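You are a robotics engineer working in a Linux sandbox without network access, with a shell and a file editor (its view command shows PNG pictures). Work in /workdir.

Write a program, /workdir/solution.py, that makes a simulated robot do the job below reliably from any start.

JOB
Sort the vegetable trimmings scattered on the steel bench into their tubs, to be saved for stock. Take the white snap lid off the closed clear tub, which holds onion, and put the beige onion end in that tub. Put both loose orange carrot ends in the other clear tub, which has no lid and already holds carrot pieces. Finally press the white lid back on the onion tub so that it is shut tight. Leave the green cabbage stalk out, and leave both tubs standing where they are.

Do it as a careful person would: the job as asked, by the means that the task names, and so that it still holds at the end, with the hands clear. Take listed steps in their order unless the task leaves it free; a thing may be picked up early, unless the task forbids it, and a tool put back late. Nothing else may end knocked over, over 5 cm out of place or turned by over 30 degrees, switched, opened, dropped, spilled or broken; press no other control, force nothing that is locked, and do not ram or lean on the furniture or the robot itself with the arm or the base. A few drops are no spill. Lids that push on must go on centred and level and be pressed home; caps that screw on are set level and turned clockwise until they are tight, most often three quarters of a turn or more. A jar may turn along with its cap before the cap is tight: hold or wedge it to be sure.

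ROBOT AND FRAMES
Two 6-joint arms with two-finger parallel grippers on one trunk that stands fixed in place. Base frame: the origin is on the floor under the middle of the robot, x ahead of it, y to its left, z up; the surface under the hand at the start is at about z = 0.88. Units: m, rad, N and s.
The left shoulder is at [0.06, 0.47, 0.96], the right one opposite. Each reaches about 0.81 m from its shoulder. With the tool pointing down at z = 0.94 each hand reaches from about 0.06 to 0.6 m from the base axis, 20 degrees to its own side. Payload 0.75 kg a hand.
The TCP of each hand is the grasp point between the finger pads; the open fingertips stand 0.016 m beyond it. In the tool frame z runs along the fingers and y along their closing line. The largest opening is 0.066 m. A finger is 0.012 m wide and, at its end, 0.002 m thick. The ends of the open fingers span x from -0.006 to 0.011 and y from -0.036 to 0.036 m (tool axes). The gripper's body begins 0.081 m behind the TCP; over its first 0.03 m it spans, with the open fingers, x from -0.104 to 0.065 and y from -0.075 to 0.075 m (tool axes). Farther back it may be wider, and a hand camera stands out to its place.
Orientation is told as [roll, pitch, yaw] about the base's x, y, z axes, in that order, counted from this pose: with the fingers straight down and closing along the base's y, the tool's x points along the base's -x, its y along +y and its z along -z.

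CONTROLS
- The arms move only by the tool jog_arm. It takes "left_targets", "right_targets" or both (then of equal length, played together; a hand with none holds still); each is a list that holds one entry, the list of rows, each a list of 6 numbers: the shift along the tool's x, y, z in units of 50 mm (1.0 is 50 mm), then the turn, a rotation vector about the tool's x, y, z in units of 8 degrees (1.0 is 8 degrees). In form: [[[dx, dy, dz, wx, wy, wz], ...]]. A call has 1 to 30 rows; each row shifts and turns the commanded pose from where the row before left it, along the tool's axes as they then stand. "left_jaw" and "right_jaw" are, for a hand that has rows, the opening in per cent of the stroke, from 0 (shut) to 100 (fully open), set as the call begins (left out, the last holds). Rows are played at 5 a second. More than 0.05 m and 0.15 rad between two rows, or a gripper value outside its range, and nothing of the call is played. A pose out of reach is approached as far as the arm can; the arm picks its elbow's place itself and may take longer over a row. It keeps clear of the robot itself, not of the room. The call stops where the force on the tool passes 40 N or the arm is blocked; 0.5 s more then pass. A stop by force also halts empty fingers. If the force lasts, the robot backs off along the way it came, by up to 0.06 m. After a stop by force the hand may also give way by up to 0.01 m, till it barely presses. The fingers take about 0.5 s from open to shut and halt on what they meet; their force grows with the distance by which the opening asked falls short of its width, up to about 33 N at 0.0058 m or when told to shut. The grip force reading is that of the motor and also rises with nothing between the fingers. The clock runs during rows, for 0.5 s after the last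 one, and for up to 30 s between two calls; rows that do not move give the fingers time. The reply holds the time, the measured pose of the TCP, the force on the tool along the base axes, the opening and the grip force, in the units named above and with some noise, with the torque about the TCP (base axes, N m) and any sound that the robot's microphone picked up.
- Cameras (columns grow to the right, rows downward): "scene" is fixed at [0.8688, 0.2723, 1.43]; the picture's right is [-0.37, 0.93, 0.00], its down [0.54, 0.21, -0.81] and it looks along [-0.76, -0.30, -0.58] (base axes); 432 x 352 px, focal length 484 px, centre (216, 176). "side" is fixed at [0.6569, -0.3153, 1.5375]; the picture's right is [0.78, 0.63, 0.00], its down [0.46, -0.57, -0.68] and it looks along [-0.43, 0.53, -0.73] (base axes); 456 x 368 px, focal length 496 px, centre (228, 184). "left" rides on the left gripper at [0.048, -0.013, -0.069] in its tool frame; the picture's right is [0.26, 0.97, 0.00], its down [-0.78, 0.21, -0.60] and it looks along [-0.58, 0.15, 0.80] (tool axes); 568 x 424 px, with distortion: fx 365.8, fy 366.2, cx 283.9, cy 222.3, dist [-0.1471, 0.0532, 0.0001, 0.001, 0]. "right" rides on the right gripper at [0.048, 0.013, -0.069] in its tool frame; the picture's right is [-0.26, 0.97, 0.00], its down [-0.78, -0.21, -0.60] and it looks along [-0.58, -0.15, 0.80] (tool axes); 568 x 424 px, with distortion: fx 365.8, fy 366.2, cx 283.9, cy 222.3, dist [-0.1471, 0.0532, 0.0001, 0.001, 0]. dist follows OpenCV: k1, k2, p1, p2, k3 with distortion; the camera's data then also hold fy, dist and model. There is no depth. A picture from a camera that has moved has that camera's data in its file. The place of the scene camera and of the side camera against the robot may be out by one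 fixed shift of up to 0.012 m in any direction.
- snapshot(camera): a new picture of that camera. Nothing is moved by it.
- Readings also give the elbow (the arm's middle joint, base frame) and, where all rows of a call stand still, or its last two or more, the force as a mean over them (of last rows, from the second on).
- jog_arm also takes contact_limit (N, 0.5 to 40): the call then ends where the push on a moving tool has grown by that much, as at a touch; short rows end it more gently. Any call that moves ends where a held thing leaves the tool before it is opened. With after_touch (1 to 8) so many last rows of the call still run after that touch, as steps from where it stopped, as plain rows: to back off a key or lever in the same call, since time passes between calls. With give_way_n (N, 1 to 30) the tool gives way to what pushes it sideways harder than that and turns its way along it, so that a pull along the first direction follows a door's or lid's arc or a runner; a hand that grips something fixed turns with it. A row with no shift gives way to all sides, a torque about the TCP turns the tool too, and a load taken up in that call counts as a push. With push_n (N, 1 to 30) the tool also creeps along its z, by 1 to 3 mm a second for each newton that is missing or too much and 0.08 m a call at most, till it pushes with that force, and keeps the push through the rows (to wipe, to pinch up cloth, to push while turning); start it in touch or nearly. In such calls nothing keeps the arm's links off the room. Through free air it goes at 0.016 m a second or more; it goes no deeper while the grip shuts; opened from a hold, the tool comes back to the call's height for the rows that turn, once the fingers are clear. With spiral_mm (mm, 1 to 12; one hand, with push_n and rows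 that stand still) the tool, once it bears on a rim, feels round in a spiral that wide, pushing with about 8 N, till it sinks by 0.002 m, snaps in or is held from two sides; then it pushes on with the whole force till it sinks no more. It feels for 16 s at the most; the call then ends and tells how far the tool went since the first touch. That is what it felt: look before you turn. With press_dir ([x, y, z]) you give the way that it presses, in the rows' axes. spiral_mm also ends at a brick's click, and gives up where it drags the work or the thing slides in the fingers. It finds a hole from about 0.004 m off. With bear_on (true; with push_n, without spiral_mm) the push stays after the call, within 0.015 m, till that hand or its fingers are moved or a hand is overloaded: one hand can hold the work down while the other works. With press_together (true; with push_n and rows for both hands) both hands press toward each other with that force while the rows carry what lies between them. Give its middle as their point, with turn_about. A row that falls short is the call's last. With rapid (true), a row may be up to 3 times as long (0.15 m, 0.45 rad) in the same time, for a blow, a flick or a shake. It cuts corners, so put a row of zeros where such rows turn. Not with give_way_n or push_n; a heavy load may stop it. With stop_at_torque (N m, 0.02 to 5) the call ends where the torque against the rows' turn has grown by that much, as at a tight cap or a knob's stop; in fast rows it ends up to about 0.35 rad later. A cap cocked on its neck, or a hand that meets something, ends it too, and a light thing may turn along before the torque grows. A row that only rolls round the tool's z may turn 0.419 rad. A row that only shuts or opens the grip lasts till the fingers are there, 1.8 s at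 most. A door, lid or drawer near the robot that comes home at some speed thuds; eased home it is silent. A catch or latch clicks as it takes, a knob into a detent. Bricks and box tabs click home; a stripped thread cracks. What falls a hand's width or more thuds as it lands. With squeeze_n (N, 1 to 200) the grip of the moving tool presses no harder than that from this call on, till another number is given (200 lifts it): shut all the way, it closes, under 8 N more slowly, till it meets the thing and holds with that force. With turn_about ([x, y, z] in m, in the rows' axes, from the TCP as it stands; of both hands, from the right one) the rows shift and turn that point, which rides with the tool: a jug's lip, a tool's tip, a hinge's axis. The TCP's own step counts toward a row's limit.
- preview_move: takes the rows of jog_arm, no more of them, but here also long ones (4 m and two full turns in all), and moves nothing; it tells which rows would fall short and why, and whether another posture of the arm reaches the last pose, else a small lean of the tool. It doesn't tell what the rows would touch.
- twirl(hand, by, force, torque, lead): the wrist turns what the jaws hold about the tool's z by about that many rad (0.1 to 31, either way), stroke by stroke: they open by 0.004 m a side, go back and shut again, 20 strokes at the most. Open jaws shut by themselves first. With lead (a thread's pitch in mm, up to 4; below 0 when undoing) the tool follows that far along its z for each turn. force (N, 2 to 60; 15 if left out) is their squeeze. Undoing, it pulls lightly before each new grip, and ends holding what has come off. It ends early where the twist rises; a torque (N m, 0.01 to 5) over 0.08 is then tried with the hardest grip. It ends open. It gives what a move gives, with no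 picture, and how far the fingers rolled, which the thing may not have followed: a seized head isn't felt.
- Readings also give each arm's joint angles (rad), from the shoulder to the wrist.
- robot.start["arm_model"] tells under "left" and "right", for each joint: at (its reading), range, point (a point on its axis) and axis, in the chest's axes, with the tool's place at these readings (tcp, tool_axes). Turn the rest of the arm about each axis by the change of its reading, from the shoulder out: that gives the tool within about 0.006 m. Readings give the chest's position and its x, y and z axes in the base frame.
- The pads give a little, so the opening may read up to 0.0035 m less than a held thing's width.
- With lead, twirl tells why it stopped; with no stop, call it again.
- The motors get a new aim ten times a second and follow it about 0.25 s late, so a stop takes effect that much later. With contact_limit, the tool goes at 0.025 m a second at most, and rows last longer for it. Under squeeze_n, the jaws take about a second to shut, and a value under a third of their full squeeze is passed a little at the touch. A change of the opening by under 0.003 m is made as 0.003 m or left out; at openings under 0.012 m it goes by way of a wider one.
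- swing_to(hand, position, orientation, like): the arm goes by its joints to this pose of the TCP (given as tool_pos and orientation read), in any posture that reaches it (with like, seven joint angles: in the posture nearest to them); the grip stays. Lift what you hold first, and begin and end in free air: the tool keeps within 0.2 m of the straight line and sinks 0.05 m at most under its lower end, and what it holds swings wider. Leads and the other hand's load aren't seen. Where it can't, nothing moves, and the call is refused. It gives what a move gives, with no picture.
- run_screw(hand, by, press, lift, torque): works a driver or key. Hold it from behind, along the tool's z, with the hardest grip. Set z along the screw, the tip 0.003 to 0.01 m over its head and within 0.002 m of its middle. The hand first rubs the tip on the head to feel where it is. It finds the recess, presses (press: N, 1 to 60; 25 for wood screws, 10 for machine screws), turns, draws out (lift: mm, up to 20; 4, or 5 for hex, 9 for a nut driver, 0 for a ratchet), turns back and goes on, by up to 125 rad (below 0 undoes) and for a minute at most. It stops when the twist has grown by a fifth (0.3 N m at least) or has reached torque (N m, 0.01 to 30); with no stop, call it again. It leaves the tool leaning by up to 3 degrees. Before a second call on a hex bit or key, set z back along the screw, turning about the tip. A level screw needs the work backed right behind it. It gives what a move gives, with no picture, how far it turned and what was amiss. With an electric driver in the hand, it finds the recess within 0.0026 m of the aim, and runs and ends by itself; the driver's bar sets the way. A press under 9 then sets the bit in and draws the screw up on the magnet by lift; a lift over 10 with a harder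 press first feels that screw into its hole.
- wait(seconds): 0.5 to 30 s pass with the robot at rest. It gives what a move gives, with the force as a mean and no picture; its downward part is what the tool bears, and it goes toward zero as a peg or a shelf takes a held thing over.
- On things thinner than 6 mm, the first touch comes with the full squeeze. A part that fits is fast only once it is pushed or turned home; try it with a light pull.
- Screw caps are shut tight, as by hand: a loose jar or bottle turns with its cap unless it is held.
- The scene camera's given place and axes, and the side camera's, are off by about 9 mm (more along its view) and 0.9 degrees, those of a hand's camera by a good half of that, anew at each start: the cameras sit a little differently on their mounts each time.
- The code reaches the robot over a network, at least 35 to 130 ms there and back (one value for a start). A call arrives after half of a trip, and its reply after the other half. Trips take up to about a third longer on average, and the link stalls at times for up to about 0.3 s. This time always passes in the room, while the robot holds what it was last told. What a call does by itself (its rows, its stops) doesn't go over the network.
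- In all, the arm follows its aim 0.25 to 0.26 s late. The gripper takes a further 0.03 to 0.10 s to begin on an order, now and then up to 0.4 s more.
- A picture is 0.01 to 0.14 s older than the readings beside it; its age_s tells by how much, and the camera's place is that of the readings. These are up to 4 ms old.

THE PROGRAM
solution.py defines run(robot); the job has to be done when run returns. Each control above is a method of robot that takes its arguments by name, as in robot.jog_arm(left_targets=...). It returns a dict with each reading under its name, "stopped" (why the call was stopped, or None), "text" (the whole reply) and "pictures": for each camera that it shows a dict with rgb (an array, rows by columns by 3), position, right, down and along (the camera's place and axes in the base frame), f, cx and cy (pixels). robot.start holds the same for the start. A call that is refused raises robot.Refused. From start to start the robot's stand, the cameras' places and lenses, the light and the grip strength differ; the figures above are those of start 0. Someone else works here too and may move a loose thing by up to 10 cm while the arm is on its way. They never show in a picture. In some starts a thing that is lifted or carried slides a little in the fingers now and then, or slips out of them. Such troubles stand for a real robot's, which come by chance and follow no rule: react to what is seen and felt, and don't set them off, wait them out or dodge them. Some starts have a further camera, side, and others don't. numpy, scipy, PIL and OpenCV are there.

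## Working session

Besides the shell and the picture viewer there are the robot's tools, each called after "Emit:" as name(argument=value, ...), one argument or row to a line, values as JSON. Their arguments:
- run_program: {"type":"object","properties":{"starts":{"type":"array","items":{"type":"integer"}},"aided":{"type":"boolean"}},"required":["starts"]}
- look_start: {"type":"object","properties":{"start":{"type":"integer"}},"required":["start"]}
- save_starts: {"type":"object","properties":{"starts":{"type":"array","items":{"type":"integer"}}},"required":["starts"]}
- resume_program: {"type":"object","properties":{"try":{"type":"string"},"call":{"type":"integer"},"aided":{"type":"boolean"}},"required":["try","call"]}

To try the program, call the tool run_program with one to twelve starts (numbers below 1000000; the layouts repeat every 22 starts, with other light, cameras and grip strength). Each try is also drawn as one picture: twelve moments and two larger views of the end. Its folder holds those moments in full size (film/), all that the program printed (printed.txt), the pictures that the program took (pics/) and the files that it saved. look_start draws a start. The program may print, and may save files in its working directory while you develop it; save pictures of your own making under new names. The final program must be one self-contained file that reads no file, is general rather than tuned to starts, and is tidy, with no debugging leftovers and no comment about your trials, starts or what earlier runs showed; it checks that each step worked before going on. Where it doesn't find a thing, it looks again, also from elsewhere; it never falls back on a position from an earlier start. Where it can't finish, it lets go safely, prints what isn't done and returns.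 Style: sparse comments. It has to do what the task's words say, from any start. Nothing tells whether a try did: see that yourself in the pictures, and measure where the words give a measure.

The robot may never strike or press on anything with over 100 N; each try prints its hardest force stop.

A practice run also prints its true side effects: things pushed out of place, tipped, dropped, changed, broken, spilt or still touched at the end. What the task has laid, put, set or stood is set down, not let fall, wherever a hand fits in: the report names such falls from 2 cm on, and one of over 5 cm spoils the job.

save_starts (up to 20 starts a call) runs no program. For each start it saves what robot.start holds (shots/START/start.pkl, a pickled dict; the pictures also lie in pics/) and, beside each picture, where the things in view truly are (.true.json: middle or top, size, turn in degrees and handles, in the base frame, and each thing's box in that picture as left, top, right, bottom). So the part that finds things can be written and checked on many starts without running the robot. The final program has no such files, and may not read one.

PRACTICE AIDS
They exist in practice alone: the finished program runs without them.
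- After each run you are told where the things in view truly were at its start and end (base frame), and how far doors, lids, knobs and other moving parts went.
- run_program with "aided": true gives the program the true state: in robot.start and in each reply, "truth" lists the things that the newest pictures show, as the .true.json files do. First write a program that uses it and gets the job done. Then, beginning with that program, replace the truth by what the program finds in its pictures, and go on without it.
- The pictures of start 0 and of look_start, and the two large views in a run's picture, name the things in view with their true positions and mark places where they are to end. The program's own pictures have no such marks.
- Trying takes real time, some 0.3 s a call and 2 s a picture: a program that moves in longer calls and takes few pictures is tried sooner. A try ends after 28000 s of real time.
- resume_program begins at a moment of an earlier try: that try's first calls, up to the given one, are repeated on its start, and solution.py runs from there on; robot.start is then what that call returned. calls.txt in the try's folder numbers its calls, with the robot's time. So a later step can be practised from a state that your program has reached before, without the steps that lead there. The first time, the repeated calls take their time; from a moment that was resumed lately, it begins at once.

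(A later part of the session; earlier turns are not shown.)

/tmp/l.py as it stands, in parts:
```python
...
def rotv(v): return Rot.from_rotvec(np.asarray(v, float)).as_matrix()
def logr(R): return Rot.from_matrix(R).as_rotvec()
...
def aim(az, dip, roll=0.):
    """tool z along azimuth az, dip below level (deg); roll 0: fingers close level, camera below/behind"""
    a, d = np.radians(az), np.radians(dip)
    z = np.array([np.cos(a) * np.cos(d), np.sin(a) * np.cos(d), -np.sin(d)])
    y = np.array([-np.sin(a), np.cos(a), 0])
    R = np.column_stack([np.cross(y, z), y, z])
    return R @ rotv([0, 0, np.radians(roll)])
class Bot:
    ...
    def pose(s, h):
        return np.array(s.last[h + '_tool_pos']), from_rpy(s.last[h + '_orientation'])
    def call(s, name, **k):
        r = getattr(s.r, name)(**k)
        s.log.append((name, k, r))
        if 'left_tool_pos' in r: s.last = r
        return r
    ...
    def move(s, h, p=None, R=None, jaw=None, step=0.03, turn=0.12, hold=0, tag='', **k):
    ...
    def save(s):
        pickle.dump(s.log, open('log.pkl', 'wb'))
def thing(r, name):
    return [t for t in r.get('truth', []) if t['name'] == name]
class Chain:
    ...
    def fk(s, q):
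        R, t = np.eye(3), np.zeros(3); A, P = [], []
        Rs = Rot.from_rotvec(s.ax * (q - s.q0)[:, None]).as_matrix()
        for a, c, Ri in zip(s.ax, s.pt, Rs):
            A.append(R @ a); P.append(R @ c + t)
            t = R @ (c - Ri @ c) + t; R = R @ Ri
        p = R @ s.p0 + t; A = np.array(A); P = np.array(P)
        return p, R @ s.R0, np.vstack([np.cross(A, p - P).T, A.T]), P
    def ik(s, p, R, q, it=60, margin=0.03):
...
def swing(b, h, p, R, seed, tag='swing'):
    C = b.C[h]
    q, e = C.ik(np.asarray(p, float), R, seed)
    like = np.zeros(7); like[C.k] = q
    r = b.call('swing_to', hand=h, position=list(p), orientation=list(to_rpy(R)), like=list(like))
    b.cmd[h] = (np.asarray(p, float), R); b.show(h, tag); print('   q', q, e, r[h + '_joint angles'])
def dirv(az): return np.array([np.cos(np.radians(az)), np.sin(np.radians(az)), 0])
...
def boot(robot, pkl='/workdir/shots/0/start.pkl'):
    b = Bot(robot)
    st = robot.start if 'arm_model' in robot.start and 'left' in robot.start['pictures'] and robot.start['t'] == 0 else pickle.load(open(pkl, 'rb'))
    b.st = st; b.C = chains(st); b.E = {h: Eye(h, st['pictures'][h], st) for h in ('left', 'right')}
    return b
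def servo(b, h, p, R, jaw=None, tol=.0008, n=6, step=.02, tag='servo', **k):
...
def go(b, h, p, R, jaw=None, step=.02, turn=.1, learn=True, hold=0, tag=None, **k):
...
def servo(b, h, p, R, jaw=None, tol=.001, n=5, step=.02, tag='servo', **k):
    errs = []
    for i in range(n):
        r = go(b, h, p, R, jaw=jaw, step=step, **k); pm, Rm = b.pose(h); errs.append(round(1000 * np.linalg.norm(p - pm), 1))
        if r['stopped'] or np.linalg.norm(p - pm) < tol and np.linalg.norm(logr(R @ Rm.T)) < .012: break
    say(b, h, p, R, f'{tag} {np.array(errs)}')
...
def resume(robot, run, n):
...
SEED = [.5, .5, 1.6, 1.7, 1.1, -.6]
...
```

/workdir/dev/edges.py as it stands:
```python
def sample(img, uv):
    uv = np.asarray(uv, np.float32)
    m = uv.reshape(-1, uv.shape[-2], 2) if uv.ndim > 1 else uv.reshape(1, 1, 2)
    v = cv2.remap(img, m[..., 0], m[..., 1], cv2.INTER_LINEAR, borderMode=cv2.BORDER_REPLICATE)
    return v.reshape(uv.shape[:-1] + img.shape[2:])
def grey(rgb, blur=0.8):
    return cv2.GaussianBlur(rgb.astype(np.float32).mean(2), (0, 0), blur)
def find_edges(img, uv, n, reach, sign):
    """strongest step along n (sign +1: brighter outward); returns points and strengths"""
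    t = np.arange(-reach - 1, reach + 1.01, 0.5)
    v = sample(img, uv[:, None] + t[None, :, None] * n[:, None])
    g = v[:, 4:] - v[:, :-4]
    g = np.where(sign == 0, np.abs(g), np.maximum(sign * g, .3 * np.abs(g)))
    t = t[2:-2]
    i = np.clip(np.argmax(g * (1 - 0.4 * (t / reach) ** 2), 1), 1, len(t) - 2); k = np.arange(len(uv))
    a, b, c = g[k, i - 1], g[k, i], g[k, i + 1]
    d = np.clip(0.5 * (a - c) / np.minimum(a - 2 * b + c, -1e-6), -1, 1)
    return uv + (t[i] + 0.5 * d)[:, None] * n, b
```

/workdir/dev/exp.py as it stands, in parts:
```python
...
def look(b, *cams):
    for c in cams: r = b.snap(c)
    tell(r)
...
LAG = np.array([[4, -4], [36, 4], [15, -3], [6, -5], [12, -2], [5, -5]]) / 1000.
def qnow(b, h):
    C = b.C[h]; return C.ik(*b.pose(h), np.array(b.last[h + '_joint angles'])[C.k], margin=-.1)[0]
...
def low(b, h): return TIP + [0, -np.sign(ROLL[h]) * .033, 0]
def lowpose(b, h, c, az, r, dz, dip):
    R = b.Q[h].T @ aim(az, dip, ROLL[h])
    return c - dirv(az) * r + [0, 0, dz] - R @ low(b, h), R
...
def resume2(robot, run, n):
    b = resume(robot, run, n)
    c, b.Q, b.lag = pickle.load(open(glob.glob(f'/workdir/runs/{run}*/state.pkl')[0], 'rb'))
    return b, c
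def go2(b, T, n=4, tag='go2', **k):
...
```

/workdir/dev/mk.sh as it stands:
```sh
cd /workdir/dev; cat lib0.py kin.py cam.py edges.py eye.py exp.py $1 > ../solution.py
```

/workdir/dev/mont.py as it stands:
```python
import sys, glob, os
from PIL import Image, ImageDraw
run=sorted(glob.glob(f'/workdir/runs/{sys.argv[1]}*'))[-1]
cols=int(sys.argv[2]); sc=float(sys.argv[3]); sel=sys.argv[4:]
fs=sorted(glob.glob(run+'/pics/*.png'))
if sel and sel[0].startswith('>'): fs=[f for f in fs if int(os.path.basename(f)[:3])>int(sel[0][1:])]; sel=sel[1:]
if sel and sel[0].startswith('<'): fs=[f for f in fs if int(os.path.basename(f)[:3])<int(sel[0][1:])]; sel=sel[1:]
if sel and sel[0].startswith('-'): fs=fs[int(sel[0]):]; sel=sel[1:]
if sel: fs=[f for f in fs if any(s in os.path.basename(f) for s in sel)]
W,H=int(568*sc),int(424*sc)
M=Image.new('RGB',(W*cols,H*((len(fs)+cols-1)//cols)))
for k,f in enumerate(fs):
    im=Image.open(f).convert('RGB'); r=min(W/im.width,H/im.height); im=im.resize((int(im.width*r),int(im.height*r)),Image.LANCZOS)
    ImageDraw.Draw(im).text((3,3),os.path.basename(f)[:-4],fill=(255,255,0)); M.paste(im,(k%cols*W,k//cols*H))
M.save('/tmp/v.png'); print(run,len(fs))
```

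```bash
cd /workdir/dev; cat >> exp.py <<'E'
KJ = np.array([120, 230, 230, 70, 60, 30.])
def plan2(b, h, p, R, F, n):
    C = b.C[h]; q = qnow(b, h); p0, Ra = b.pose(h); w = logr(Ra.T @ R)
    if not hasattr(b, 'load'): b.load = {k: np.zeros(3) for k in b.C}
    def give(q, F):
        _, R, J, _ = C.fk(q); return J.T @ np.r_[F, np.cross(R @ low(b, h), F)] / KJ
    F0 = b.load[h]
    lag = q - C.ik(*b.cmd[h], q, margin=-.1)[0] + give(q, F0); way = np.zeros(6, int); ref = q.copy()
    Q = []
    for i in range(1, n + 1):
        q = C.ik(p0 + (p - p0) * i / n, Ra @ rotv(w * i / n), q)[0]; Q.append(q)
    rows = []; pc, Rc = b.cmd[h]
    for i, q in enumerate(Q):
        d = q - ref; d = np.where(np.abs(d) > .0015, d, Q[min(i + 3, n - 1)] - ref); k = np.abs(d) > .0015
        way[k] = np.sign(d[k]); ref = np.where(np.abs(q - ref) > .0015, q, ref)
        lag = np.where(way > 0, b.lag[h][:, 1], np.where(way < 0, b.lag[h][:, 0], lag))
        pn, Rn = C.fk(q - lag + give(q, F0 + (F - F0) * (i + 1) / n))[:2]
        rows.append(list(Rc.T @ (pn - pc) / .05) + list(np.degrees(logr(Rc.T @ Rn)) / 8))
        pc, Rc = pn, Rn
    b.load[h] = F; b.cmd[h] = pc, Rc
    return rows
def squeeze(b, c, AZ, H, dip, dz, n=3, hold=0):
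    r = np.mean([(c[h] - b.pose(h)[0] - b.pose(h)[1] @ low(b, h)) @ dirv(AZ[h]) for h in AZ])
    a = {h + '_targets': [plan2(b, h, *lowpose(b, h, c[h], AZ[h], r, dz, dip), dirv(AZ[h]) * H, n) + [[0.] * 6] * hold] for h in AZ}
    r = b.call('jog_arm', **a)
    s = f'#{len(b.log)-1} H={H} dip={dip}'
    for h in AZ:
        if r['stopped']: b.cmd[h] = b.pose(h); b.load[h] = np.zeros(3)
        p, R = b.pose(h); d = (p + R @ low(b, h) - c[h]) * 1000
        s += f" | r={-d @ dirv(AZ[h]):.1f} t={d @ dirv(AZ[h] + 90):.1f} z={d[2]:.1f} dip={np.degrees(np.arcsin(-(b.Q[h] @ R)[2, 2])):.1f} F={r[h + '_contact_force']}"
    print(s, r['stopped'] or '', [l for l in r['text'].split('\n') if 'heard' in l or 'leant' in l] or '')
    return 'pop' in r['text']
E
cat > e10.py <<'E'
def run(robot):
    b, c = resume2(robot, '014', 24)
    b.lag = {k: LAG.copy() for k in b.C}
    AZ = dict(left=-80, right=100); H = 12
    squeeze(b, c, AZ, H / 2, 14, -.001); squeeze(b, c, AZ, H, 14, -.001)
    for dip in range(17, 48, 3):
        if squeeze(b, c, AZ, H, dip, -.001): break
    look(b, 'left', 'right')
    squeeze(b, c, AZ, H / 2, dip, -.006); squeeze(b, c, AZ, 0, dip, -.007)
    go2(b, {h: lowpose(b, h, c[h], AZ[h], .0575, .012, dip) for h in AZ})
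    look(b, 'left', 'right', 'scene')
    b.save()
E
sh mk.sh e10.py
```

```text
(no output)
```

Emit:
resume_program(
  try="014_start0",
  call=24,
  aided=true,
)

```text
start 0: the program ran to its end; ended at 40 s after 21 calls; force stops 0; side effects: none; picture: runs/015_start0/film.png
truly, at the start (base frame, m): food tub middle [0.45, -0.02, 0.921], turned 90.0 degrees; onion end middle [0.349, 0.059, 0.89], turned 90.0 degrees; carrot end middle [0.352, 0.153, 0.889], turned 91.0 degrees; food tub middle [0.45, 0.24, 0.921], turned 90.0 degrees; carrot end middle [0.455, 0.11, 0.888], turned 91.0 degrees; food tub lid middle [0.45, -0.02, 0.961], turned 90.0 degrees; old carrot piece middle [0.437, 0.238, 0.892], turned 101.0 degrees; ramekin middle [0.41, -0.16, 0.9], turned 90.0 degrees; peeled onion half middle [0.424, -0.02, 0.895], turned 90.0 degrees; old carrot piece middle [0.469, 0.246, 0.893], turned 101.0 degrees; cabbage stalk middle [0.371, 0.36, 0.89], turned 90.0 degrees; peeled onion half middle [0.463, -0.043, 0.895], turned 90.0 degrees; peeled onion half middle [0.463, 0.002, 0.895], turned 90.0 degrees; table spoon middle [0.623, 0.25, 0.885], turned -179.0 degrees; fork middle [0.627, 0.205, 0.885], turned 178.0 degrees; table spoon middle [0.621, 0.34, 0.885], turned -177.0 degrees
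truly, at the end (base frame, m): food tub middle [0.461, -0.019, 0.921], turned 86.0 degrees; onion end middle [0.349, 0.059, 0.89], turned 90.0 degrees; carrot end middle [0.352, 0.153, 0.889], turned 91.0 degrees; food tub middle [0.45, 0.24, 0.921], turned 90.0 degrees; carrot end middle [0.455, 0.11, 0.888], turned 91.0 degrees; food tub lid middle [0.461, -0.019, 0.961], turned 86.0 degrees; peeled onion half middle [0.473, -0.043, 0.895], turned 86.0 degrees; peeled onion half middle [0.476, 0.002, 0.895], turned 86.0 degrees; ramekin middle [0.41, -0.16, 0.9], turned 90.0 degrees; old carrot piece middle [0.437, 0.238, 0.892], turned 101.0 degrees; old carrot piece middle [0.469, 0.246, 0.893], turned 101.0 degrees; fork middle [0.627, 0.205, 0.885], turned 178.0 degrees; dinner plate middle [0.65, -0.26, 0.892], turned 90.0 degrees; table spoon middle [0.623, 0.25, 0.885], turned -179.0 degrees; water glass middle [0.725, 0.122, 0.938], turned 90.0 degrees; fork middle [0.637, 0.295, 0.885], turned -177.0 degrees
#25 H=6.0 dip=14 | r=58.2 t=-2.4 z=-5.3 dip=14.2 F=[16.0, -6.3, -4.1] | r=57.8 t=-0.5 z=-4.9 dip=14.3 F=[22.1, 2.3, -2.4]  
#26 H=12 dip=14 | r=57.6 t=-3.1 z=-2.6 dip=14.4 F=[-10.1, 16.4, -7.2] | r=57.0 t=1.8 z=-3.0 dip=14.7 F=[-4.9, -15.9, -7.2]  
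#27 H=12 dip=17 | r=57.5 t=0.5 z=-6.0 dip=17.7 F=[-3.8, 16.5, -9.0] | r=56.2 t=0.6 z=-4.3 dip=17.6 F=[-3.0, -18.0, -6.6]  
#28 H=12 dip=20 | r=57.7 t=-0.1 z=-6.7 dip=20.7 F=[-2.9, 16.8, -8.8] | r=55.4 t=1.1 z=-4.8 dip=20.6 F=[2.5, -14.7, -7.1]  
#29 H=12 dip=23 | r=57.5 t=0.3 z=-5.7 dip=23.4 F=[-6.3, 19.0, -9.0] | r=55.0 t=0.1 z=-3.6 dip=23.5 F=[-4.3, -18.6, -7.2]  
#30 H=12 dip=26 | r=57.1 t=0.2 z=-6.1 dip=26.5 F=[-4.9, 19.6, -8.3] | r=54.4 t=-0.0 z=-5.8 dip=26.4 F=[5.8, -14.2, -6.3]  
#31 H=12 dip=29 | r=56.1 t=-1.4 z=-3.8 dip=29.5 F=[-3.8, 15.3, -9.0] | r=54.8 t=0.7 z=-6.6 dip=29.5 F=[1.1, -16.8, -7.7]  
#32 H=12 dip=32 | r=55.4 t=-0.7 z=-0.4 dip=31.9 F=[-18.9, 26.7, -1.5] | r=54.6 t=2.3 z=-4.5 dip=32.6 F=[-6.0, -19.8, -9.1]  
#33 H=12 dip=35 | r=55.7 t=1.2 z=-0.7 dip=35.0 F=[-19.6, 27.2, -2.6] | r=54.2 t=1.2 z=-3.4 dip=35.6 F=[-5.8, -18.5, -9.1]  
#34 H=12 dip=38 | r=54.8 t=1.1 z=-0.3 dip=37.9 F=[-20.2, 26.7, -3.4] | r=54.7 t=2.2 z=-8.8 dip=38.8 F=[-12.5, -24.9, -3.1]  
#35 H=12 dip=41 | r=55.2 t=1.9 z=-0.3 dip=40.9 F=[-20.5, 28.7, -3.4] | r=54.0 t=0.7 z=-4.3 dip=41.6 F=[-6.2, -19.6, -9.2]  
#36 H=12 dip=44 | r=54.4 t=2.1 z=-1.3 dip=43.8 F=[-20.3, 28.8, -3.5] | r=55.0 t=-0.4 z=-5.2 dip=44.7 F=[-18.8, -28.6, -6.5]  
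#37 H=12 dip=47 | r=54.0 t=2.7 z=-2.2 dip=46.8 F=[-18.4, 28.9, -3.4] | r=55.1 t=-0.8 z=-1.5 dip=47.4 F=[-15.1, -27.0, -5.9]  
    truth [('tub', [0.46, -0.018, 0.931], 3, 85.0), ('tub lid', [0.458, -0.02, 0.971], 3, 85.0)]
#40 H=6.0 dip=47 | r=55.3 t=-0.9 z=-8.3 dip=47.0 F=[0.7, 4.5, 5.0] | r=54.2 t=-0.9 z=-9.9 dip=47.4 F=[-0.9, -5.6, 4.9]  
#41 H=0 dip=47 | r=56.5 t=1.5 z=-10.0 dip=47.3 F=[-9.5, 7.5, -1.1] | r=54.6 t=0.8 z=-11.7 dip=47.3 F=[19.3, 14.1, 1.0]  
#42 go2 left p=[0.4667 0.0327 1.0087] miss=[  1.4   2.1 -10.5] [0.8 0.5 0.2] F=[-1.4, 0.2, -10.3] w=0.066 g=0.1  
#42 go2 right p=[ 0.4702 -0.0633  1.0003] miss=[ 1.7 -2.  -8.2] [-1.   0.4 -0.2] F=[-2.1, -0.9, -8.4] w=0.066 g=0.0  
    truth [('tub', [0.461, -0.019, 0.921], 0, 86.0), ('tub lid', [0.461, -0.019, 0.961], 0, 86.0)]
```

```bash
cd /workdir/dev; cat ../runs/015*/printed.txt | cut -c1-260; python3 mont.py 015 3 0.8 -5
```

```text
#25 H=6.0 dip=14 | r=58.2 t=-2.4 z=-5.3 dip=14.2 F=[16.0, -6.3, -4.1] | r=57.8 t=-0.5 z=-4.9 dip=14.3 F=[22.1, 2.3, -2.4]  
#26 H=12 dip=14 | r=57.6 t=-3.1 z=-2.6 dip=14.4 F=[-10.1, 16.4, -7.2] | r=57.0 t=1.8 z=-3.0 dip=14.7 F=[-4.9, -15.9, -7.2]  
#27 H=12 dip=17 | r=57.5 t=0.5 z=-6.0 dip=17.7 F=[-3.8, 16.5, -9.0] | r=56.2 t=0.6 z=-4.3 dip=17.6 F=[-3.0, -18.0, -6.6]  
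#28 H=12 dip=20 | r=57.7 t=-0.1 z=-6.7 dip=20.7 F=[-2.9, 16.8, -8.8] | r=55.4 t=1.1 z=-4.8 dip=20.6 F=[2.5, -14.7, -7.1]  
#29 H=12 dip=23 | r=57.5 t=0.3 z=-5.7 dip=23.4 F=[-6.3, 19.0, -9.0] | r=55.0 t=0.1 z=-3.6 dip=23.5 F=[-4.3, -18.6, -7.2]  
#30 H=12 dip=26 | r=57.1 t=0.2 z=-6.1 dip=26.5 F=[-4.9, 19.6, -8.3] | r=54.4 t=-0.0 z=-5.8 dip=26.4 F=[5.8, -14.2, -6.3]  
#31 H=12 dip=29 | r=56.1 t=-1.4 z=-3.8 dip=29.5 F=[-3.8, 15.3, -9.0] | r=54.8 t=0.7 z=-6.6 dip=29.5 F=[1.1, -16.8, -7.7]  
#32 H=12 dip=32 | r=55.4 t=-0.7 z=-0.4 dip=31.9 F=[-18.9, 26.7, -1.5] | r=54.6 t=2.3 z=-4.5 dip=32.6 F=[-6.0, -19.8, -9.1]  
#33 H=12 dip=35 | r=55.7 t=1.2 z=-0.7 dip=35.0 F=[-19.6, 27.2, -2.6] | r=54.2 t=1.2 z=-3.4 dip=35.6 F=[-5.8, -18.5, -9.1]  
#34 H=12 dip=38 | r=54.8 t=1.1 z=-0.3 dip=37.9 F=[-20.2, 26.7, -3.4] | r=54.7 t=2.2 z=-8.8 dip=38.8 F=[-12.5, -24.9, -3.1]  
#35 H=12 dip=41 | r=55.2 t=1.9 z=-0.3 dip=40.9 F=[-20.5, 28.7, -3.4] | r=54.0 t=0.7 z=-4.3 dip=41.6 F=[-6.2, -19.6, -9.2]  
#36 H=12 dip=44 | r=54.4 t=2.1 z=-1.3 dip=43.8 F=[-20.3, 28.8, -3.5] | r=55.0 t=-0.4 z=-5.2 dip=44.7 F=[-18.8, -28.6, -6.5]  
#37 H=12 dip=47 | r=54.0 t=2.7 z=-2.2 dip=46.8 F=[-18.4, 28.9, -3.4] | r=55.1 t=-0.8 z=-1.5 dip=47.4 F=[-15.1, -27.0, -5.9]  
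    truth [('tub', [0.46, -0.018, 0.931], 3, 85.0), ('tub lid', [0.458, -0.02, 0.971], 3, 85.0)]
#40 H=6.0 dip=47 | r=55.3 t=-0.9 z=-8.3 dip=47.0 F=[0.7, 4.5, 5.0] | r=54.2 t=-0.9 z=-9.9 dip=47.4 F=[-0.9, -5.6, 4.9]  
#41 H=0 dip=47 | r=56.5 t=1.5 z=-10.0 dip=47.3 F=[-9.5, 7.5, -1.1] | r=54.6 t=0.8 z=-11.7 dip=47.3 F=[19.3, 14.1, 1.0]  
#42 go2 left p=[0.4667 0.0327 1.0087] miss=[  1.4   2.1 -10.5] [0.8 0.5 0.2] F=[-1.4, 0.2, -10.3] w=0.066 g=0.1  
#42 go2 right p=[ 0.4702 -0.0633  1.0003] miss=[ 1.7 -2.  -8.2] [-1.   0.4 -0.2] F=[-2.1, -0.9, -8.4] w=0.066 g=0.0  
    truth [('tub', [0.461, -0.019, 0.921], 0, 86.0), ('tub lid', [0.461, -0.019, 0.961], 0, 86.0)]
/workdir/runs/015_start0 5
```

View /tmp/v.png

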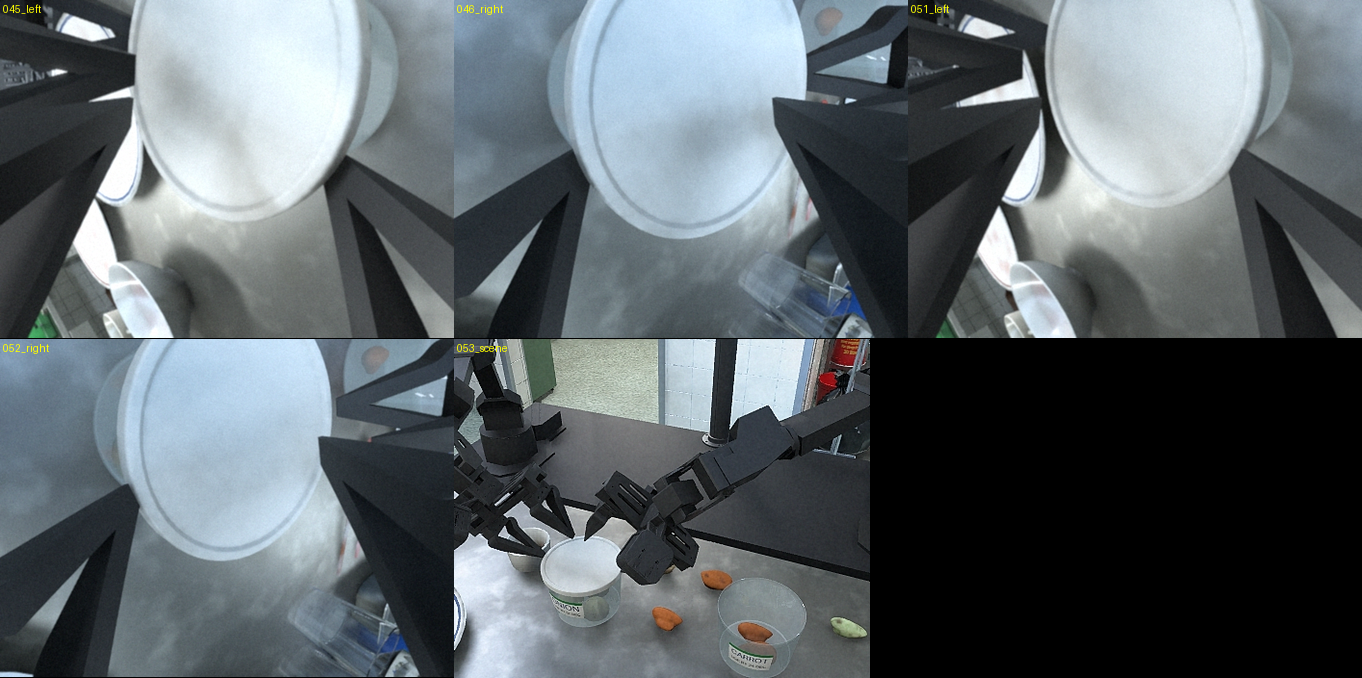

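```bash
cd /workdir/dev; cat > e10.py <<'E'
def run(robot):
    b, c = resume2(robot, '014', 24)
    b.lag = {k: LAG.copy() for k in b.C}
    AZ = dict(left=-80, right=100); H = 18
    squeeze(b, c, AZ, H / 2, 14, -.001); squeeze(b, c, AZ, H, 14, -.001)
    for dip in range(17, 34, 3):
        if squeeze(b, c, AZ, H, dip, -.001): break
    look(b, 'left', 'right')
    squeeze(b, c, AZ, H / 2, dip, -.006); squeeze(b, c, AZ, 0, dip, -.007)
    go2(b, {h: lowpose(b, h, c[h], AZ[h], .0575, .022, dip) for h in AZ})
    look(b, 'left', 'right', 'scene')
    b.save()
E
sh mk.sh e10.py
```

```text
(no output)
```

Emit:
resume_program(
  try="014_start0",
  call=24,
  aided=true,
)

```text
start 0: the program ran to its end; ended at 28 s after 11 calls; force stops 0; side effects: onion tub/cap is still touched; picture: runs/016_start0/film.png
truly, at the start (base frame, m): food tub middle [0.45, -0.02, 0.921], turned 90.0 degrees; onion end middle [0.349, 0.059, 0.89], turned 90.0 degrees; carrot end middle [0.352, 0.153, 0.889], turned 91.0 degrees; food tub middle [0.45, 0.24, 0.921], turned 90.0 degrees; carrot end middle [0.455, 0.11, 0.888], turned 91.0 degrees; food tub lid middle [0.45, -0.02, 0.961], turned 90.0 degrees; old carrot piece middle [0.437, 0.238, 0.892], turned 101.0 degrees; ramekin middle [0.41, -0.16, 0.9], turned 90.0 degrees; peeled onion half middle [0.424, -0.02, 0.895], turned 90.0 degrees; old carrot piece middle [0.469, 0.246, 0.893], turned 101.0 degrees; cabbage stalk middle [0.371, 0.36, 0.89], turned 90.0 degrees; peeled onion half middle [0.463, -0.043, 0.895], turned 90.0 degrees; peeled onion half middle [0.463, 0.002, 0.895], turned 90.0 degrees; table spoon middle [0.623, 0.25, 0.885], turned -179.0 degrees; fork middle [0.627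, 0.205, 0.885], turned 178.0 degrees; table spoon middle [0.621, 0.34, 0.885], turned -177.0 degrees
truly, at the end (base frame, m): food tub middle [0.453, -0.019, 0.921], turned 87.0 degrees; onion end middle [0.349, 0.059, 0.89], turned 90.0 degrees; carrot end middle [0.352, 0.153, 0.889], turned 91.0 degrees; food tub middle [0.45, 0.24, 0.921], turned 90.0 degrees; carrot end middle [0.455, 0.11, 0.888], turned 91.0 degrees; food tub lid middle [0.453, -0.019, 0.981], turned 87.0 degrees; peeled onion half middle [0.462, -0.044, 0.895], turned 94.0 degrees; peeled onion half middle [0.466, -0.003, 0.895], turned 80.0 degrees; peeled onion half middle [0.427, -0.022, 0.895], turned 74.0 degrees; ramekin middle [0.41, -0.16, 0.9], turned 90.0 degrees; old carrot piece middle [0.437, 0.238, 0.892], turned 101.0 degrees; old carrot piece middle [0.469, 0.246, 0.893], turned 101.0 degrees; fork middle [0.627, 0.205, 0.885], turned 178.0 degrees; dinner plate middle [0.65, -0.26, 0.892], turned 90.0 degrees; table spoon middle [0.623, 0.25, 0.885], turned -179.0 degrees; water glass middle [0.725, 0.122, 0.938], turned 90.0 degrees
#25 H=9.0 dip=14 | r=58.2 t=-2.5 z=-5.3 dip=14.4 F=[15.1, -2.3, -6.2] | r=57.4 t=0.5 z=-4.9 dip=14.4 F=[13.4, -5.4, -3.7]  
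#26 H=18 dip=14 | r=57.2 t=0.1 z=-2.2 dip=14.3 F=[-11.9, 24.5, -4.8] | r=56.4 t=1.3 z=-2.7 dip=14.4 F=[-4.5, -24.7, -6.7]  
#27 H=18 dip=17 | r=55.7 t=-1.6 z=-6.0 dip=17.3 F=[-4.6, 22.3, -10.4] | r=56.4 t=0.3 z=-5.0 dip=17.3 F=[2.6, -24.7, -7.4]  ['heard: pop']
    truth [('tub', [0.451, -0.018, 0.924], 3, 88.0), ('tub lid', [0.451, -0.02, 0.965], 3, 87.0)]
#30 H=9.0 dip=17 | r=56.6 t=0.3 z=-6.0 dip=17.1 F=[-9.3, 14.8, 2.4] | r=55.6 t=0.5 z=-7.7 dip=17.3 F=[6.0, -10.2, 4.9]  
#31 H=0 dip=17 | r=57.4 t=1.0 z=-10.0 dip=17.5 F=[4.3, 0.0, 4.8] | r=57.5 t=-0.8 z=-10.4 dip=17.4 F=[-4.9, -3.7, 3.1]  
#32 go2 left p=[0.4624 0.0514 1.024 ] miss=[ 0.3  2.1 -6.3] [0.6 0.4 0.1] F=[-1.0, -0.7, -8.7] w=0.066 g=0.1  
#32 go2 right p=[ 0.4745 -0.0801  1.0124] miss=[ 2.7 -0.2 -8. ] [-1.1  0.5 -0.4] F=[-2.7, 0.9, -10.0] w=0.066 g=0.0  
    truth [('tub', [0.453, -0.019, 0.921], 0, 87.0), ('tub lid', [0.453, -0.019, 0.981], 1, 87.0)]
```

```bash
cd /workdir/dev; python3 mont.py 016 3 0.8 -5
```

```text
/workdir/runs/016_start0 5
```

View /tmp/v.png

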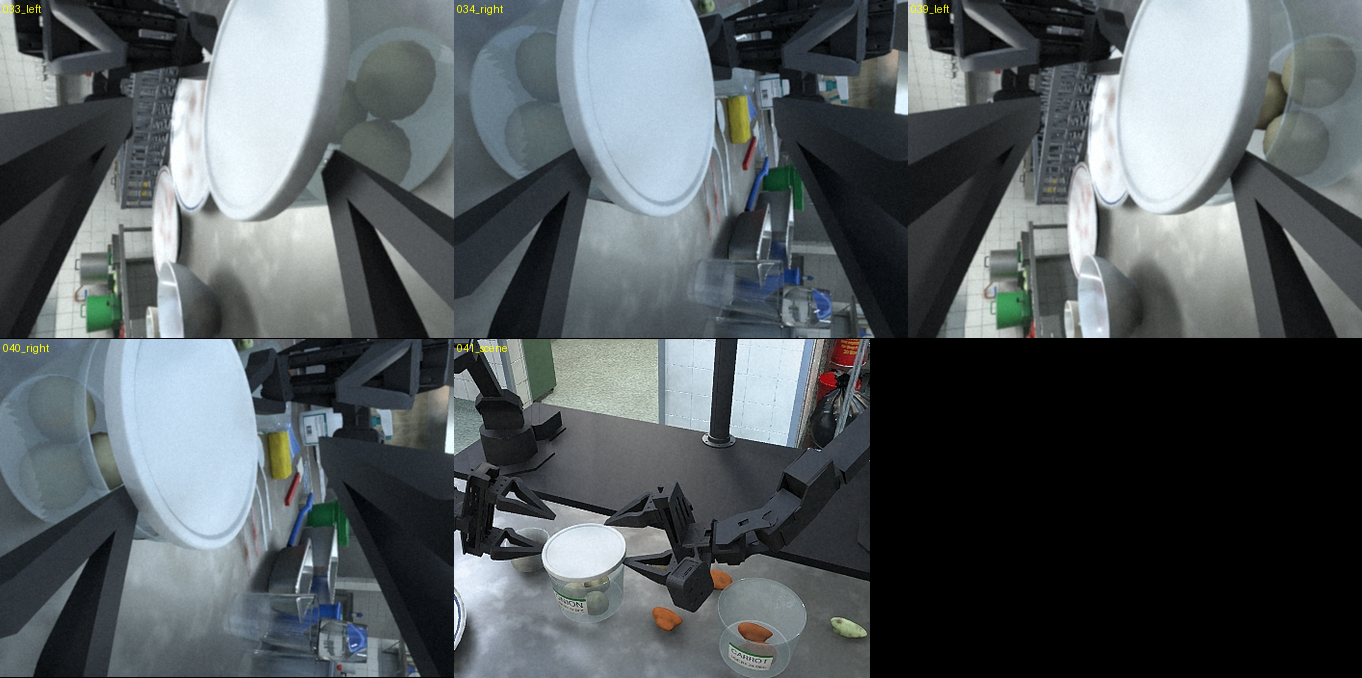

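```bash
cd /workdir/dev; cat > e10.py <<'E'
def run(robot):
    b = resume(robot, '016', 31)
    c, b.Q, _ = pickle.load(open('/workdir/runs/014_start0/state.pkl', 'rb'))
    AZ = dict(left=-80, right=100); h = 'right'; d = dirv(100)
    for j in (70, 40, 0):
        b.move(h, jaw=j, hold=3); look(b, 'right')
    look(b, 'left')
    p, R = b.pose(h)
    go(b, h, p + [0, 0, .035], R, step=.005, tag='up')
    look(b, 'right', 'left', 'scene')
    pickle.dump((c, b.Q, b.lag), open('state.pkl', 'wb')); print('CALL', len(b.log) - 1, 'p', p)
    servo(b, h, p + d * .005 + [0, 0, .008], R, step=.005, n=2); look(b, 'right')
    servo(b, h, p + d * .005, R, step=.005, n=2); look(b, 'right', 'left')
    for j in (25, 40, 55):
        b.move(h, jaw=j, hold=3); look(b, 'right')
    go(b, h, p - d * .025, R, step=.003, tag='out')
    look(b, 'right', 'left')
    b.save()
E
sh mk.sh e10.py
```

```text
(no output)
```

Emit:
resume_program(
  try="016_start0",
  call=31,
  aided=true,
)

```text
start 0: the program ran to its end; ended at 47 s after 27 calls; force stops 0; side effects: onion tub is still touched; onion tub does not stay where it was left; onion tub/cap does not stay where it was left; picture: runs/017_start0/film.png
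truly, at the start (base frame, m): food tub middle [0.45, -0.02, 0.921], turned 90.0 degrees; onion end middle [0.349, 0.059, 0.89], turned 90.0 degrees; carrot end middle [0.352, 0.153, 0.889], turned 91.0 degrees; food tub middle [0.45, 0.24, 0.921], turned 90.0 degrees; carrot end middle [0.455, 0.11, 0.888], turned 91.0 degrees; food tub lid middle [0.45, -0.02, 0.961], turned 90.0 degrees; old carrot piece middle [0.437, 0.238, 0.892], turned 101.0 degrees; ramekin middle [0.41, -0.16, 0.9], turned 90.0 degrees; peeled onion half middle [0.424, -0.02, 0.895], turned 90.0 degrees; old carrot piece middle [0.469, 0.246, 0.893], turned 101.0 degrees; cabbage stalk middle [0.371, 0.36, 0.89], turned 90.0 degrees; peeled onion half middle [0.463, -0.043, 0.895], turned 90.0 degrees; peeled onion half middle [0.463, 0.002, 0.895], turned 90.0 degrees; table spoon middle [0.623, 0.25, 0.885], turned -179.0 degrees; fork middle [0.627, 0.205, 0.885], turned 178.0 degrees; table spoon middle [0.621, 0.34, 0.885], turned -177.0 degrees
truly, at the end (base frame, m): food tub middle [0.462, -0.041, 0.93], turned 85.0 degrees; onion end middle [0.349, 0.059, 0.89], turned 90.0 degrees; carrot end middle [0.352, 0.153, 0.889], turned 91.0 degrees; food tub middle [0.45, 0.24, 0.921], turned 90.0 degrees; carrot end middle [0.455, 0.11, 0.888], turned 91.0 degrees; food tub lid middle [0.462, -0.036, 0.976], turned 83.0 degrees; peeled onion half middle [0.473, -0.013, 0.909], turned 79.0 degrees; peeled onion half middle [0.469, -0.057, 0.9], turned 92.0 degrees; peeled onion half middle [0.435, -0.031, 0.906], turned 73.0 degrees; ramekin middle [0.41, -0.16, 0.9], turned 90.0 degrees; old carrot piece middle [0.437, 0.238, 0.892], turned 101.0 degrees; old carrot piece middle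 [0.469, 0.246, 0.893], turned 101.0 degrees; dinner plate middle [0.65, -0.26, 0.892], turned 90.0 degrees; fork middle [0.627, 0.205, 0.885], turned 178.0 degrees; table spoon middle [0.623, 0.25, 0.885], turned -179.0 degrees; water glass middle [0.725, 0.122, 0.938], turned 90.0 degrees
ht joints allow a turn about the tool's z of: [3.316, -2.618]"]
    truth [('tub', [0.455, -0.021, 0.926], 6, 89.0), ('tub lid', [0.454, -0.016, 0.967], 7, 89.0)]
#36  t=31.5 right p=[ 0.4773 -0.0832  0.9873] err=[ 3.1 -3.1 -6.5] rot=[-0.6  0.7 -0.5] F=[-5.4, -4.3, 3.1] T=[-0.16, -0.12, -0.23] w=0.0086 g=32.9 stop=None ["right joints allow a turn about the tool's z of: [3.316, -2.618]"]
    truth [('tub', [0.455, -0.022, 0.929], 11, 88.0), ('tub lid', [0.454, -0.014, 0.97], 11, 88.0)]
    truth [('tub', [0.455, -0.022, 0.929], 11, 88.0), ('tub lid', [0.454, -0.014, 0.97], 11, 88.0)]
#39 up right p=[ 0.4749 -0.0813  1.0139] miss=[-2.4  1.9 -8.4] [-0.8  0.7  0.2] F=[-1.9, -0.2, -8.2] w=0.0083 g=33.0  
    truth [('tub', [0.457, -0.028, 0.921], 0, 90.0), ('tub lid', [0.452, -0.013, 0.992], 15, 89.0)]
CALL 42 p [ 0.4773 -0.0832  0.9873]
#44 servo [1.9 2.5] right p=[ 0.4784 -0.0783  0.9968] miss=[ 2.  -0.   1.5] [ 0.2 -0.4 -0.1] F=[-18.4, -6.6, -0.4] w=0.0083 g=33.7  
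    truth [('tub', [0.457, -0.028, 0.921], 0, 90.0), ('tub lid', [0.455, -0.01, 0.976], 15, 88.0)]
#47 servo [3.2 1.1] right p=[ 0.4773 -0.0779  0.9867] miss=[ 0.9  0.4 -0.6] [ 0.2 -0.  -0.1] F=[-6.0, -3.0, 4.4] w=0.0086 g=32.8  
    truth [('tub', [0.456, -0.028, 0.922], 1, 90.0), ('tub lid', [0.454, -0.009, 0.968], 12, 88.0)]
#50  t=40.3 right p=[ 0.4774 -0.0778  0.9871] err=[ 2.3 -0.5  0.3] rot=[ 0.2  0.1 -0.1] F=[-4.4, -0.5, -0.5] T=[-0.11, -0.09, -0.23] w=0.0165 g=0.2 stop=None ["right joints allow a turn about the tool's z of: [3.316, -2.618]"]
    truth [('tub', [0.457, -0.028, 0.921], 0, 90.0), ('tub lid', [0.454, -0.008, 0.967], 10, 88.0)]
#52  t=42.4 right p=[ 0.4775 -0.0778  0.9872] err=[ 2.4 -0.5  0.4] rot=[ 0.3  0.1 -0.1] F=[-3.5, -1.8, 0.4] T=[-0.09, -0.09, -0.27] w=0.0264 g=0.1 stop=None ["right joints allow a turn about the tool's z of: [3.316, -2.618]"]
    truth [('tub', [0.457, -0.028, 0.921], 0, 90.0), ('tub lid', [0.454, -0.009, 0.965], 7, 88.0)]
#54  t=44.2 right p=[ 0.4777 -0.0778  0.9892] err=[ 2.6 -0.5  2.4] rot=[ 0.7  0.3 -0.2] F=[-5.1, -0.8, -0.6] T=[0.0, -0.03, -0.27] w=0.036 g=0.1 stop=None ["right joints allow a turn about the tool's z of: [3.316, -2.618]"]
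    truth [('tub', [0.457, -0.028, 0.921], 0, 90.0), ('tub lid', [0.454, -0.009, 0.965], 6, 88.0)]
#56 out right p=[ 0.4794 -0.1073  0.9854] miss=[-2.2  0.5 -1.9] [-0.4 -0.   0.5] F=[19.3, 9.2, -4.5] w=0.0363 g=0.0  
    truth [('tub', [0.462, -0.041, 0.93], 12, 85.0), ('tub lid', [0.462, -0.036, 0.976], 6, 83.0)]
```

```bash
cd /workdir/dev; cat ../runs/017*/printed.txt | cut -c1-160; python3 mont.py 017 4 0.65 -15
```

```text
#32  t=28.2 right p=[ 0.4757 -0.0816  0.9877] err=[ 1.5 -1.5 -6.1] rot=[-0.6  0.5 -0.1] F=[0.1, -2.5, 3.4] T=[-0.03, 0.08, 0.31] w=0.0462 g=0.4 stop=None ["righ
    truth [('tub', [0.454, -0.019, 0.922], 1, 89.0), ('tub lid', [0.454, -0.018, 0.964], 1, 89.0)]
#34  t=29.8 right p=[ 0.4764 -0.0828  0.9873] err=[ 2.2 -2.7 -6.5] rot=[-0.7  0.6 -0.3] F=[-1.8, -3.3, 2.5] T=[-0.04, 0.02, 0.23] w=0.0261 g=0.0 stop=None ["rig
    truth [('tub', [0.455, -0.021, 0.926], 6, 89.0), ('tub lid', [0.454, -0.016, 0.967], 7, 89.0)]
#36  t=31.5 right p=[ 0.4773 -0.0832  0.9873] err=[ 3.1 -3.1 -6.5] rot=[-0.6  0.7 -0.5] F=[-5.4, -4.3, 3.1] T=[-0.16, -0.12, -0.23] w=0.0086 g=32.9 stop=None ["
    truth [('tub', [0.455, -0.022, 0.929], 11, 88.0), ('tub lid', [0.454, -0.014, 0.97], 11, 88.0)]
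    truth [('tub', [0.455, -0.022, 0.929], 11, 88.0), ('tub lid', [0.454, -0.014, 0.97], 11, 88.0)]
#39 up right p=[ 0.4749 -0.0813  1.0139] miss=[-2.4  1.9 -8.4] [-0.8  0.7  0.2] F=[-1.9, -0.2, -8.2] w=0.0083 g=33.0  
    truth [('tub', [0.457, -0.028, 0.921], 0, 90.0), ('tub lid', [0.452, -0.013, 0.992], 15, 89.0)]
CALL 42 p [ 0.4773 -0.0832  0.9873]
#44 servo [1.9 2.5] right p=[ 0.4784 -0.0783  0.9968] miss=[ 2.  -0.   1.5] [ 0.2 -0.4 -0.1] F=[-18.4, -6.6, -0.4] w=0.0083 g=33.7  
    truth [('tub', [0.457, -0.028, 0.921], 0, 90.0), ('tub lid', [0.455, -0.01, 0.976], 15, 88.0)]
#47 servo [3.2 1.1] right p=[ 0.4773 -0.0779  0.9867] miss=[ 0.9  0.4 -0.6] [ 0.2 -0.  -0.1] F=[-6.0, -3.0, 4.4] w=0.0086 g=32.8  
    truth [('tub', [0.456, -0.028, 0.922], 1, 90.0), ('tub lid', [0.454, -0.009, 0.968], 12, 88.0)]
#50  t=40.3 right p=[ 0.4774 -0.0778  0.9871] err=[ 2.3 -0.5  0.3] rot=[ 0.2  0.1 -0.1] F=[-4.4, -0.5, -0.5] T=[-0.11, -0.09, -0.23] w=0.0165 g=0.2 stop=None ["
    truth [('tub', [0.457, -0.028, 0.921], 0, 90.0), ('tub lid', [0.454, -0.008, 0.967], 10, 88.0)]
#52  t=42.4 right p=[ 0.4775 -0.0778  0.9872] err=[ 2.4 -0.5  0.4] rot=[ 0.3  0.1 -0.1] F=[-3.5, -1.8, 0.4] T=[-0.09, -0.09, -0.27] w=0.0264 g=0.1 stop=None ["r
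    truth [('tub', [0.457, -0.028, 0.921], 0, 90.0), ('tub lid', [0.454, -0.009, 0.965], 7, 88.0)]
#54  t=44.2 right p=[ 0.4777 -0.0778  0.9892] err=[ 2.6 -0.5  2.4] rot=[ 0.7  0.3 -0.2] F=[-5.1, -0.8, -0.6] T=[0.0, -0.03, -0.27] w=0.036 g=0.1 stop=None ["rig
    truth [('tub', [0.457, -0.028, 0.921], 0, 90.0), ('tub lid', [0.454, -0.009, 0.965], 6, 88.0)]
#56 out right p=[ 0.4794 -0.1073  0.9854] miss=[-2.2  0.5 -1.9] [-0.4 -0.   0.5] F=[19.3, 9.2, -4.5] w=0.0363 g=0.0  
    truth [('tub', [0.462, -0.041, 0.93], 12, 85.0), ('tub lid', [0.462, -0.036, 0.976], 6, 83.0)]
/workdir/runs/017_start0 15
```

View /tmp/v.png

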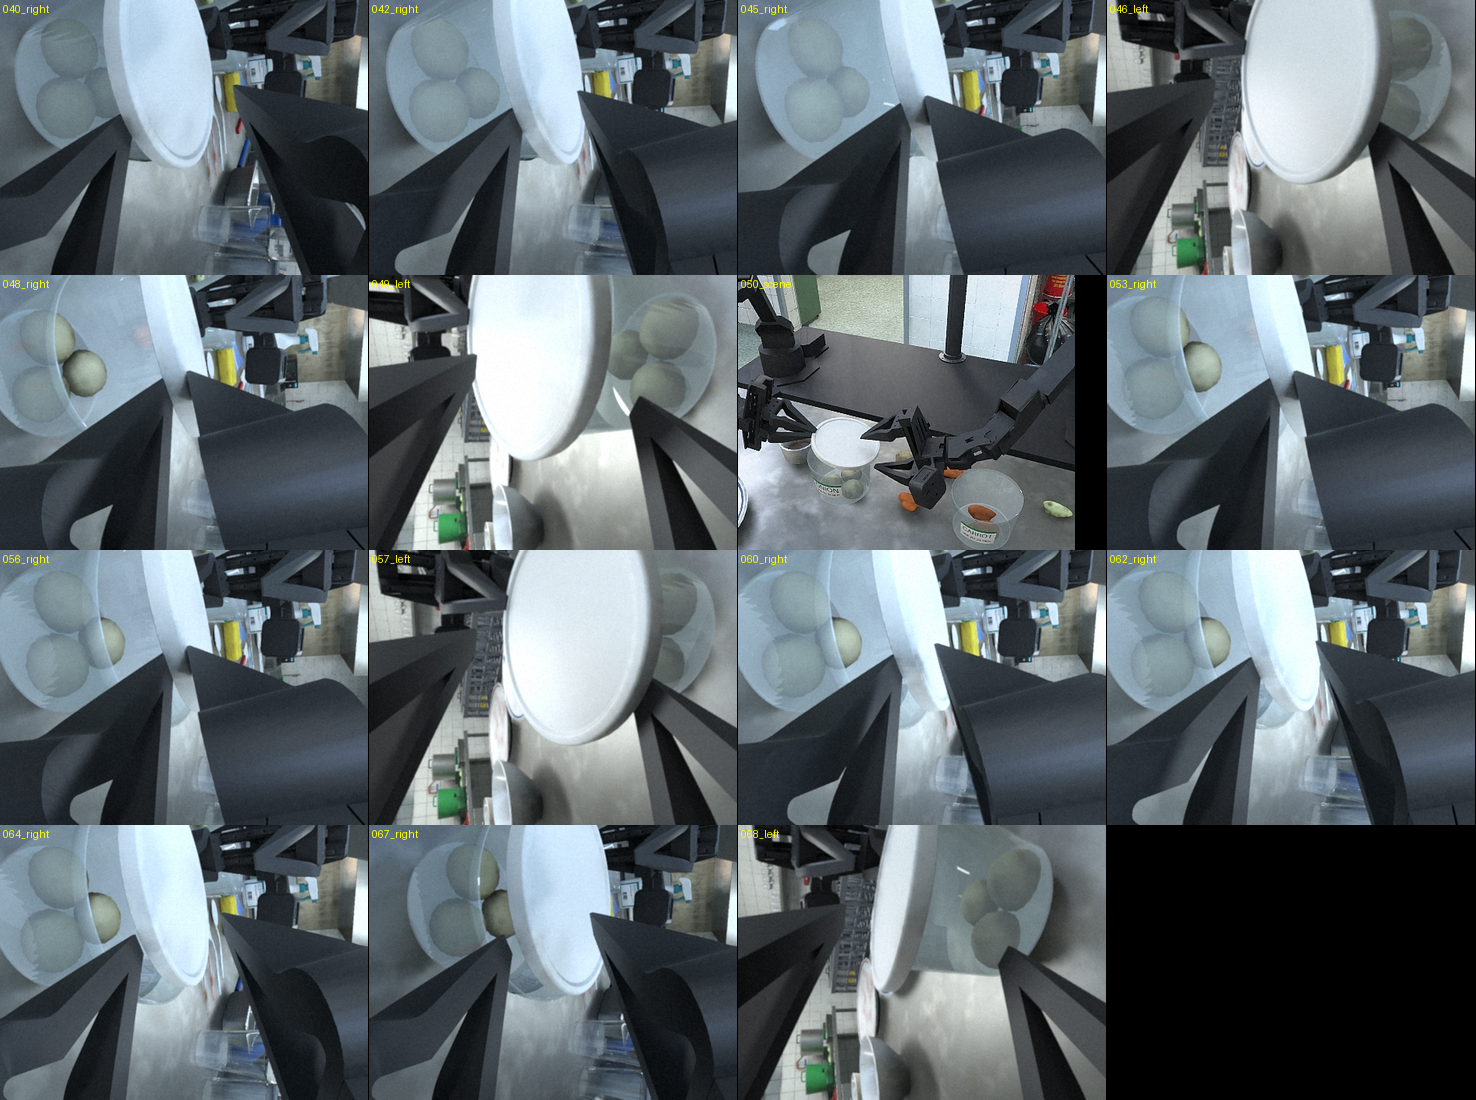

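```bash
cd /workdir/dev; cat > e11.py <<'E'
def run(robot):
    b = boot(robot); b.Q = {k: np.eye(3) for k in b.C}
    c0 = np.array(thing(robot.start, 'food tub lid')[0]['centre']) if thing(robot.start, 'food tub lid') else np.array([.41, 0, .961])
    for h, s in (('left', -1), ('right', 1)):
        other = 'right' if h == 'left' else 'left'
        swing(b, other, np.array([.25, s * .35, 1.15]), aim(0, 90), [.5, 0, 1.2, 0, 1.9, .5])
        for az, dip, roll, back, up in ((50, 80, 0, .11, .10), (50, 65, 45, .06, .10), (50, 65, 90, .05, .10), (50, 65, -60, .06, .10), (90, 60, 0, .06, .10), (15, 55, 0, .06, .10), (90, 35, 90, .10, .08), (90, 14, 90, .10, .06), (10, 20, 90, .11, .07)):
            R = aim(s * az, dip, s * roll); p = c0 - dirv(s * az) * back + [0, 0, up]
            rad = 50
            seed = SEED if dip < 40 and az > 50 else [.9, .2, 1.8, -1.6, .8, 2.9] if dip < 40 else [.8, .4, 1, 0, 1.5, 0]
            q, e = b.C[h].ik(p, R, seed)
            if e > 1e-3: print('skip', az, dip, roll); continue
            try: swing(b, h, p, R, q)
            except robot.Refused as x: print(x); continue
            look(b, h)
    b.save()
E
sh mk.sh e11.py
```

```text
(no output)
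```

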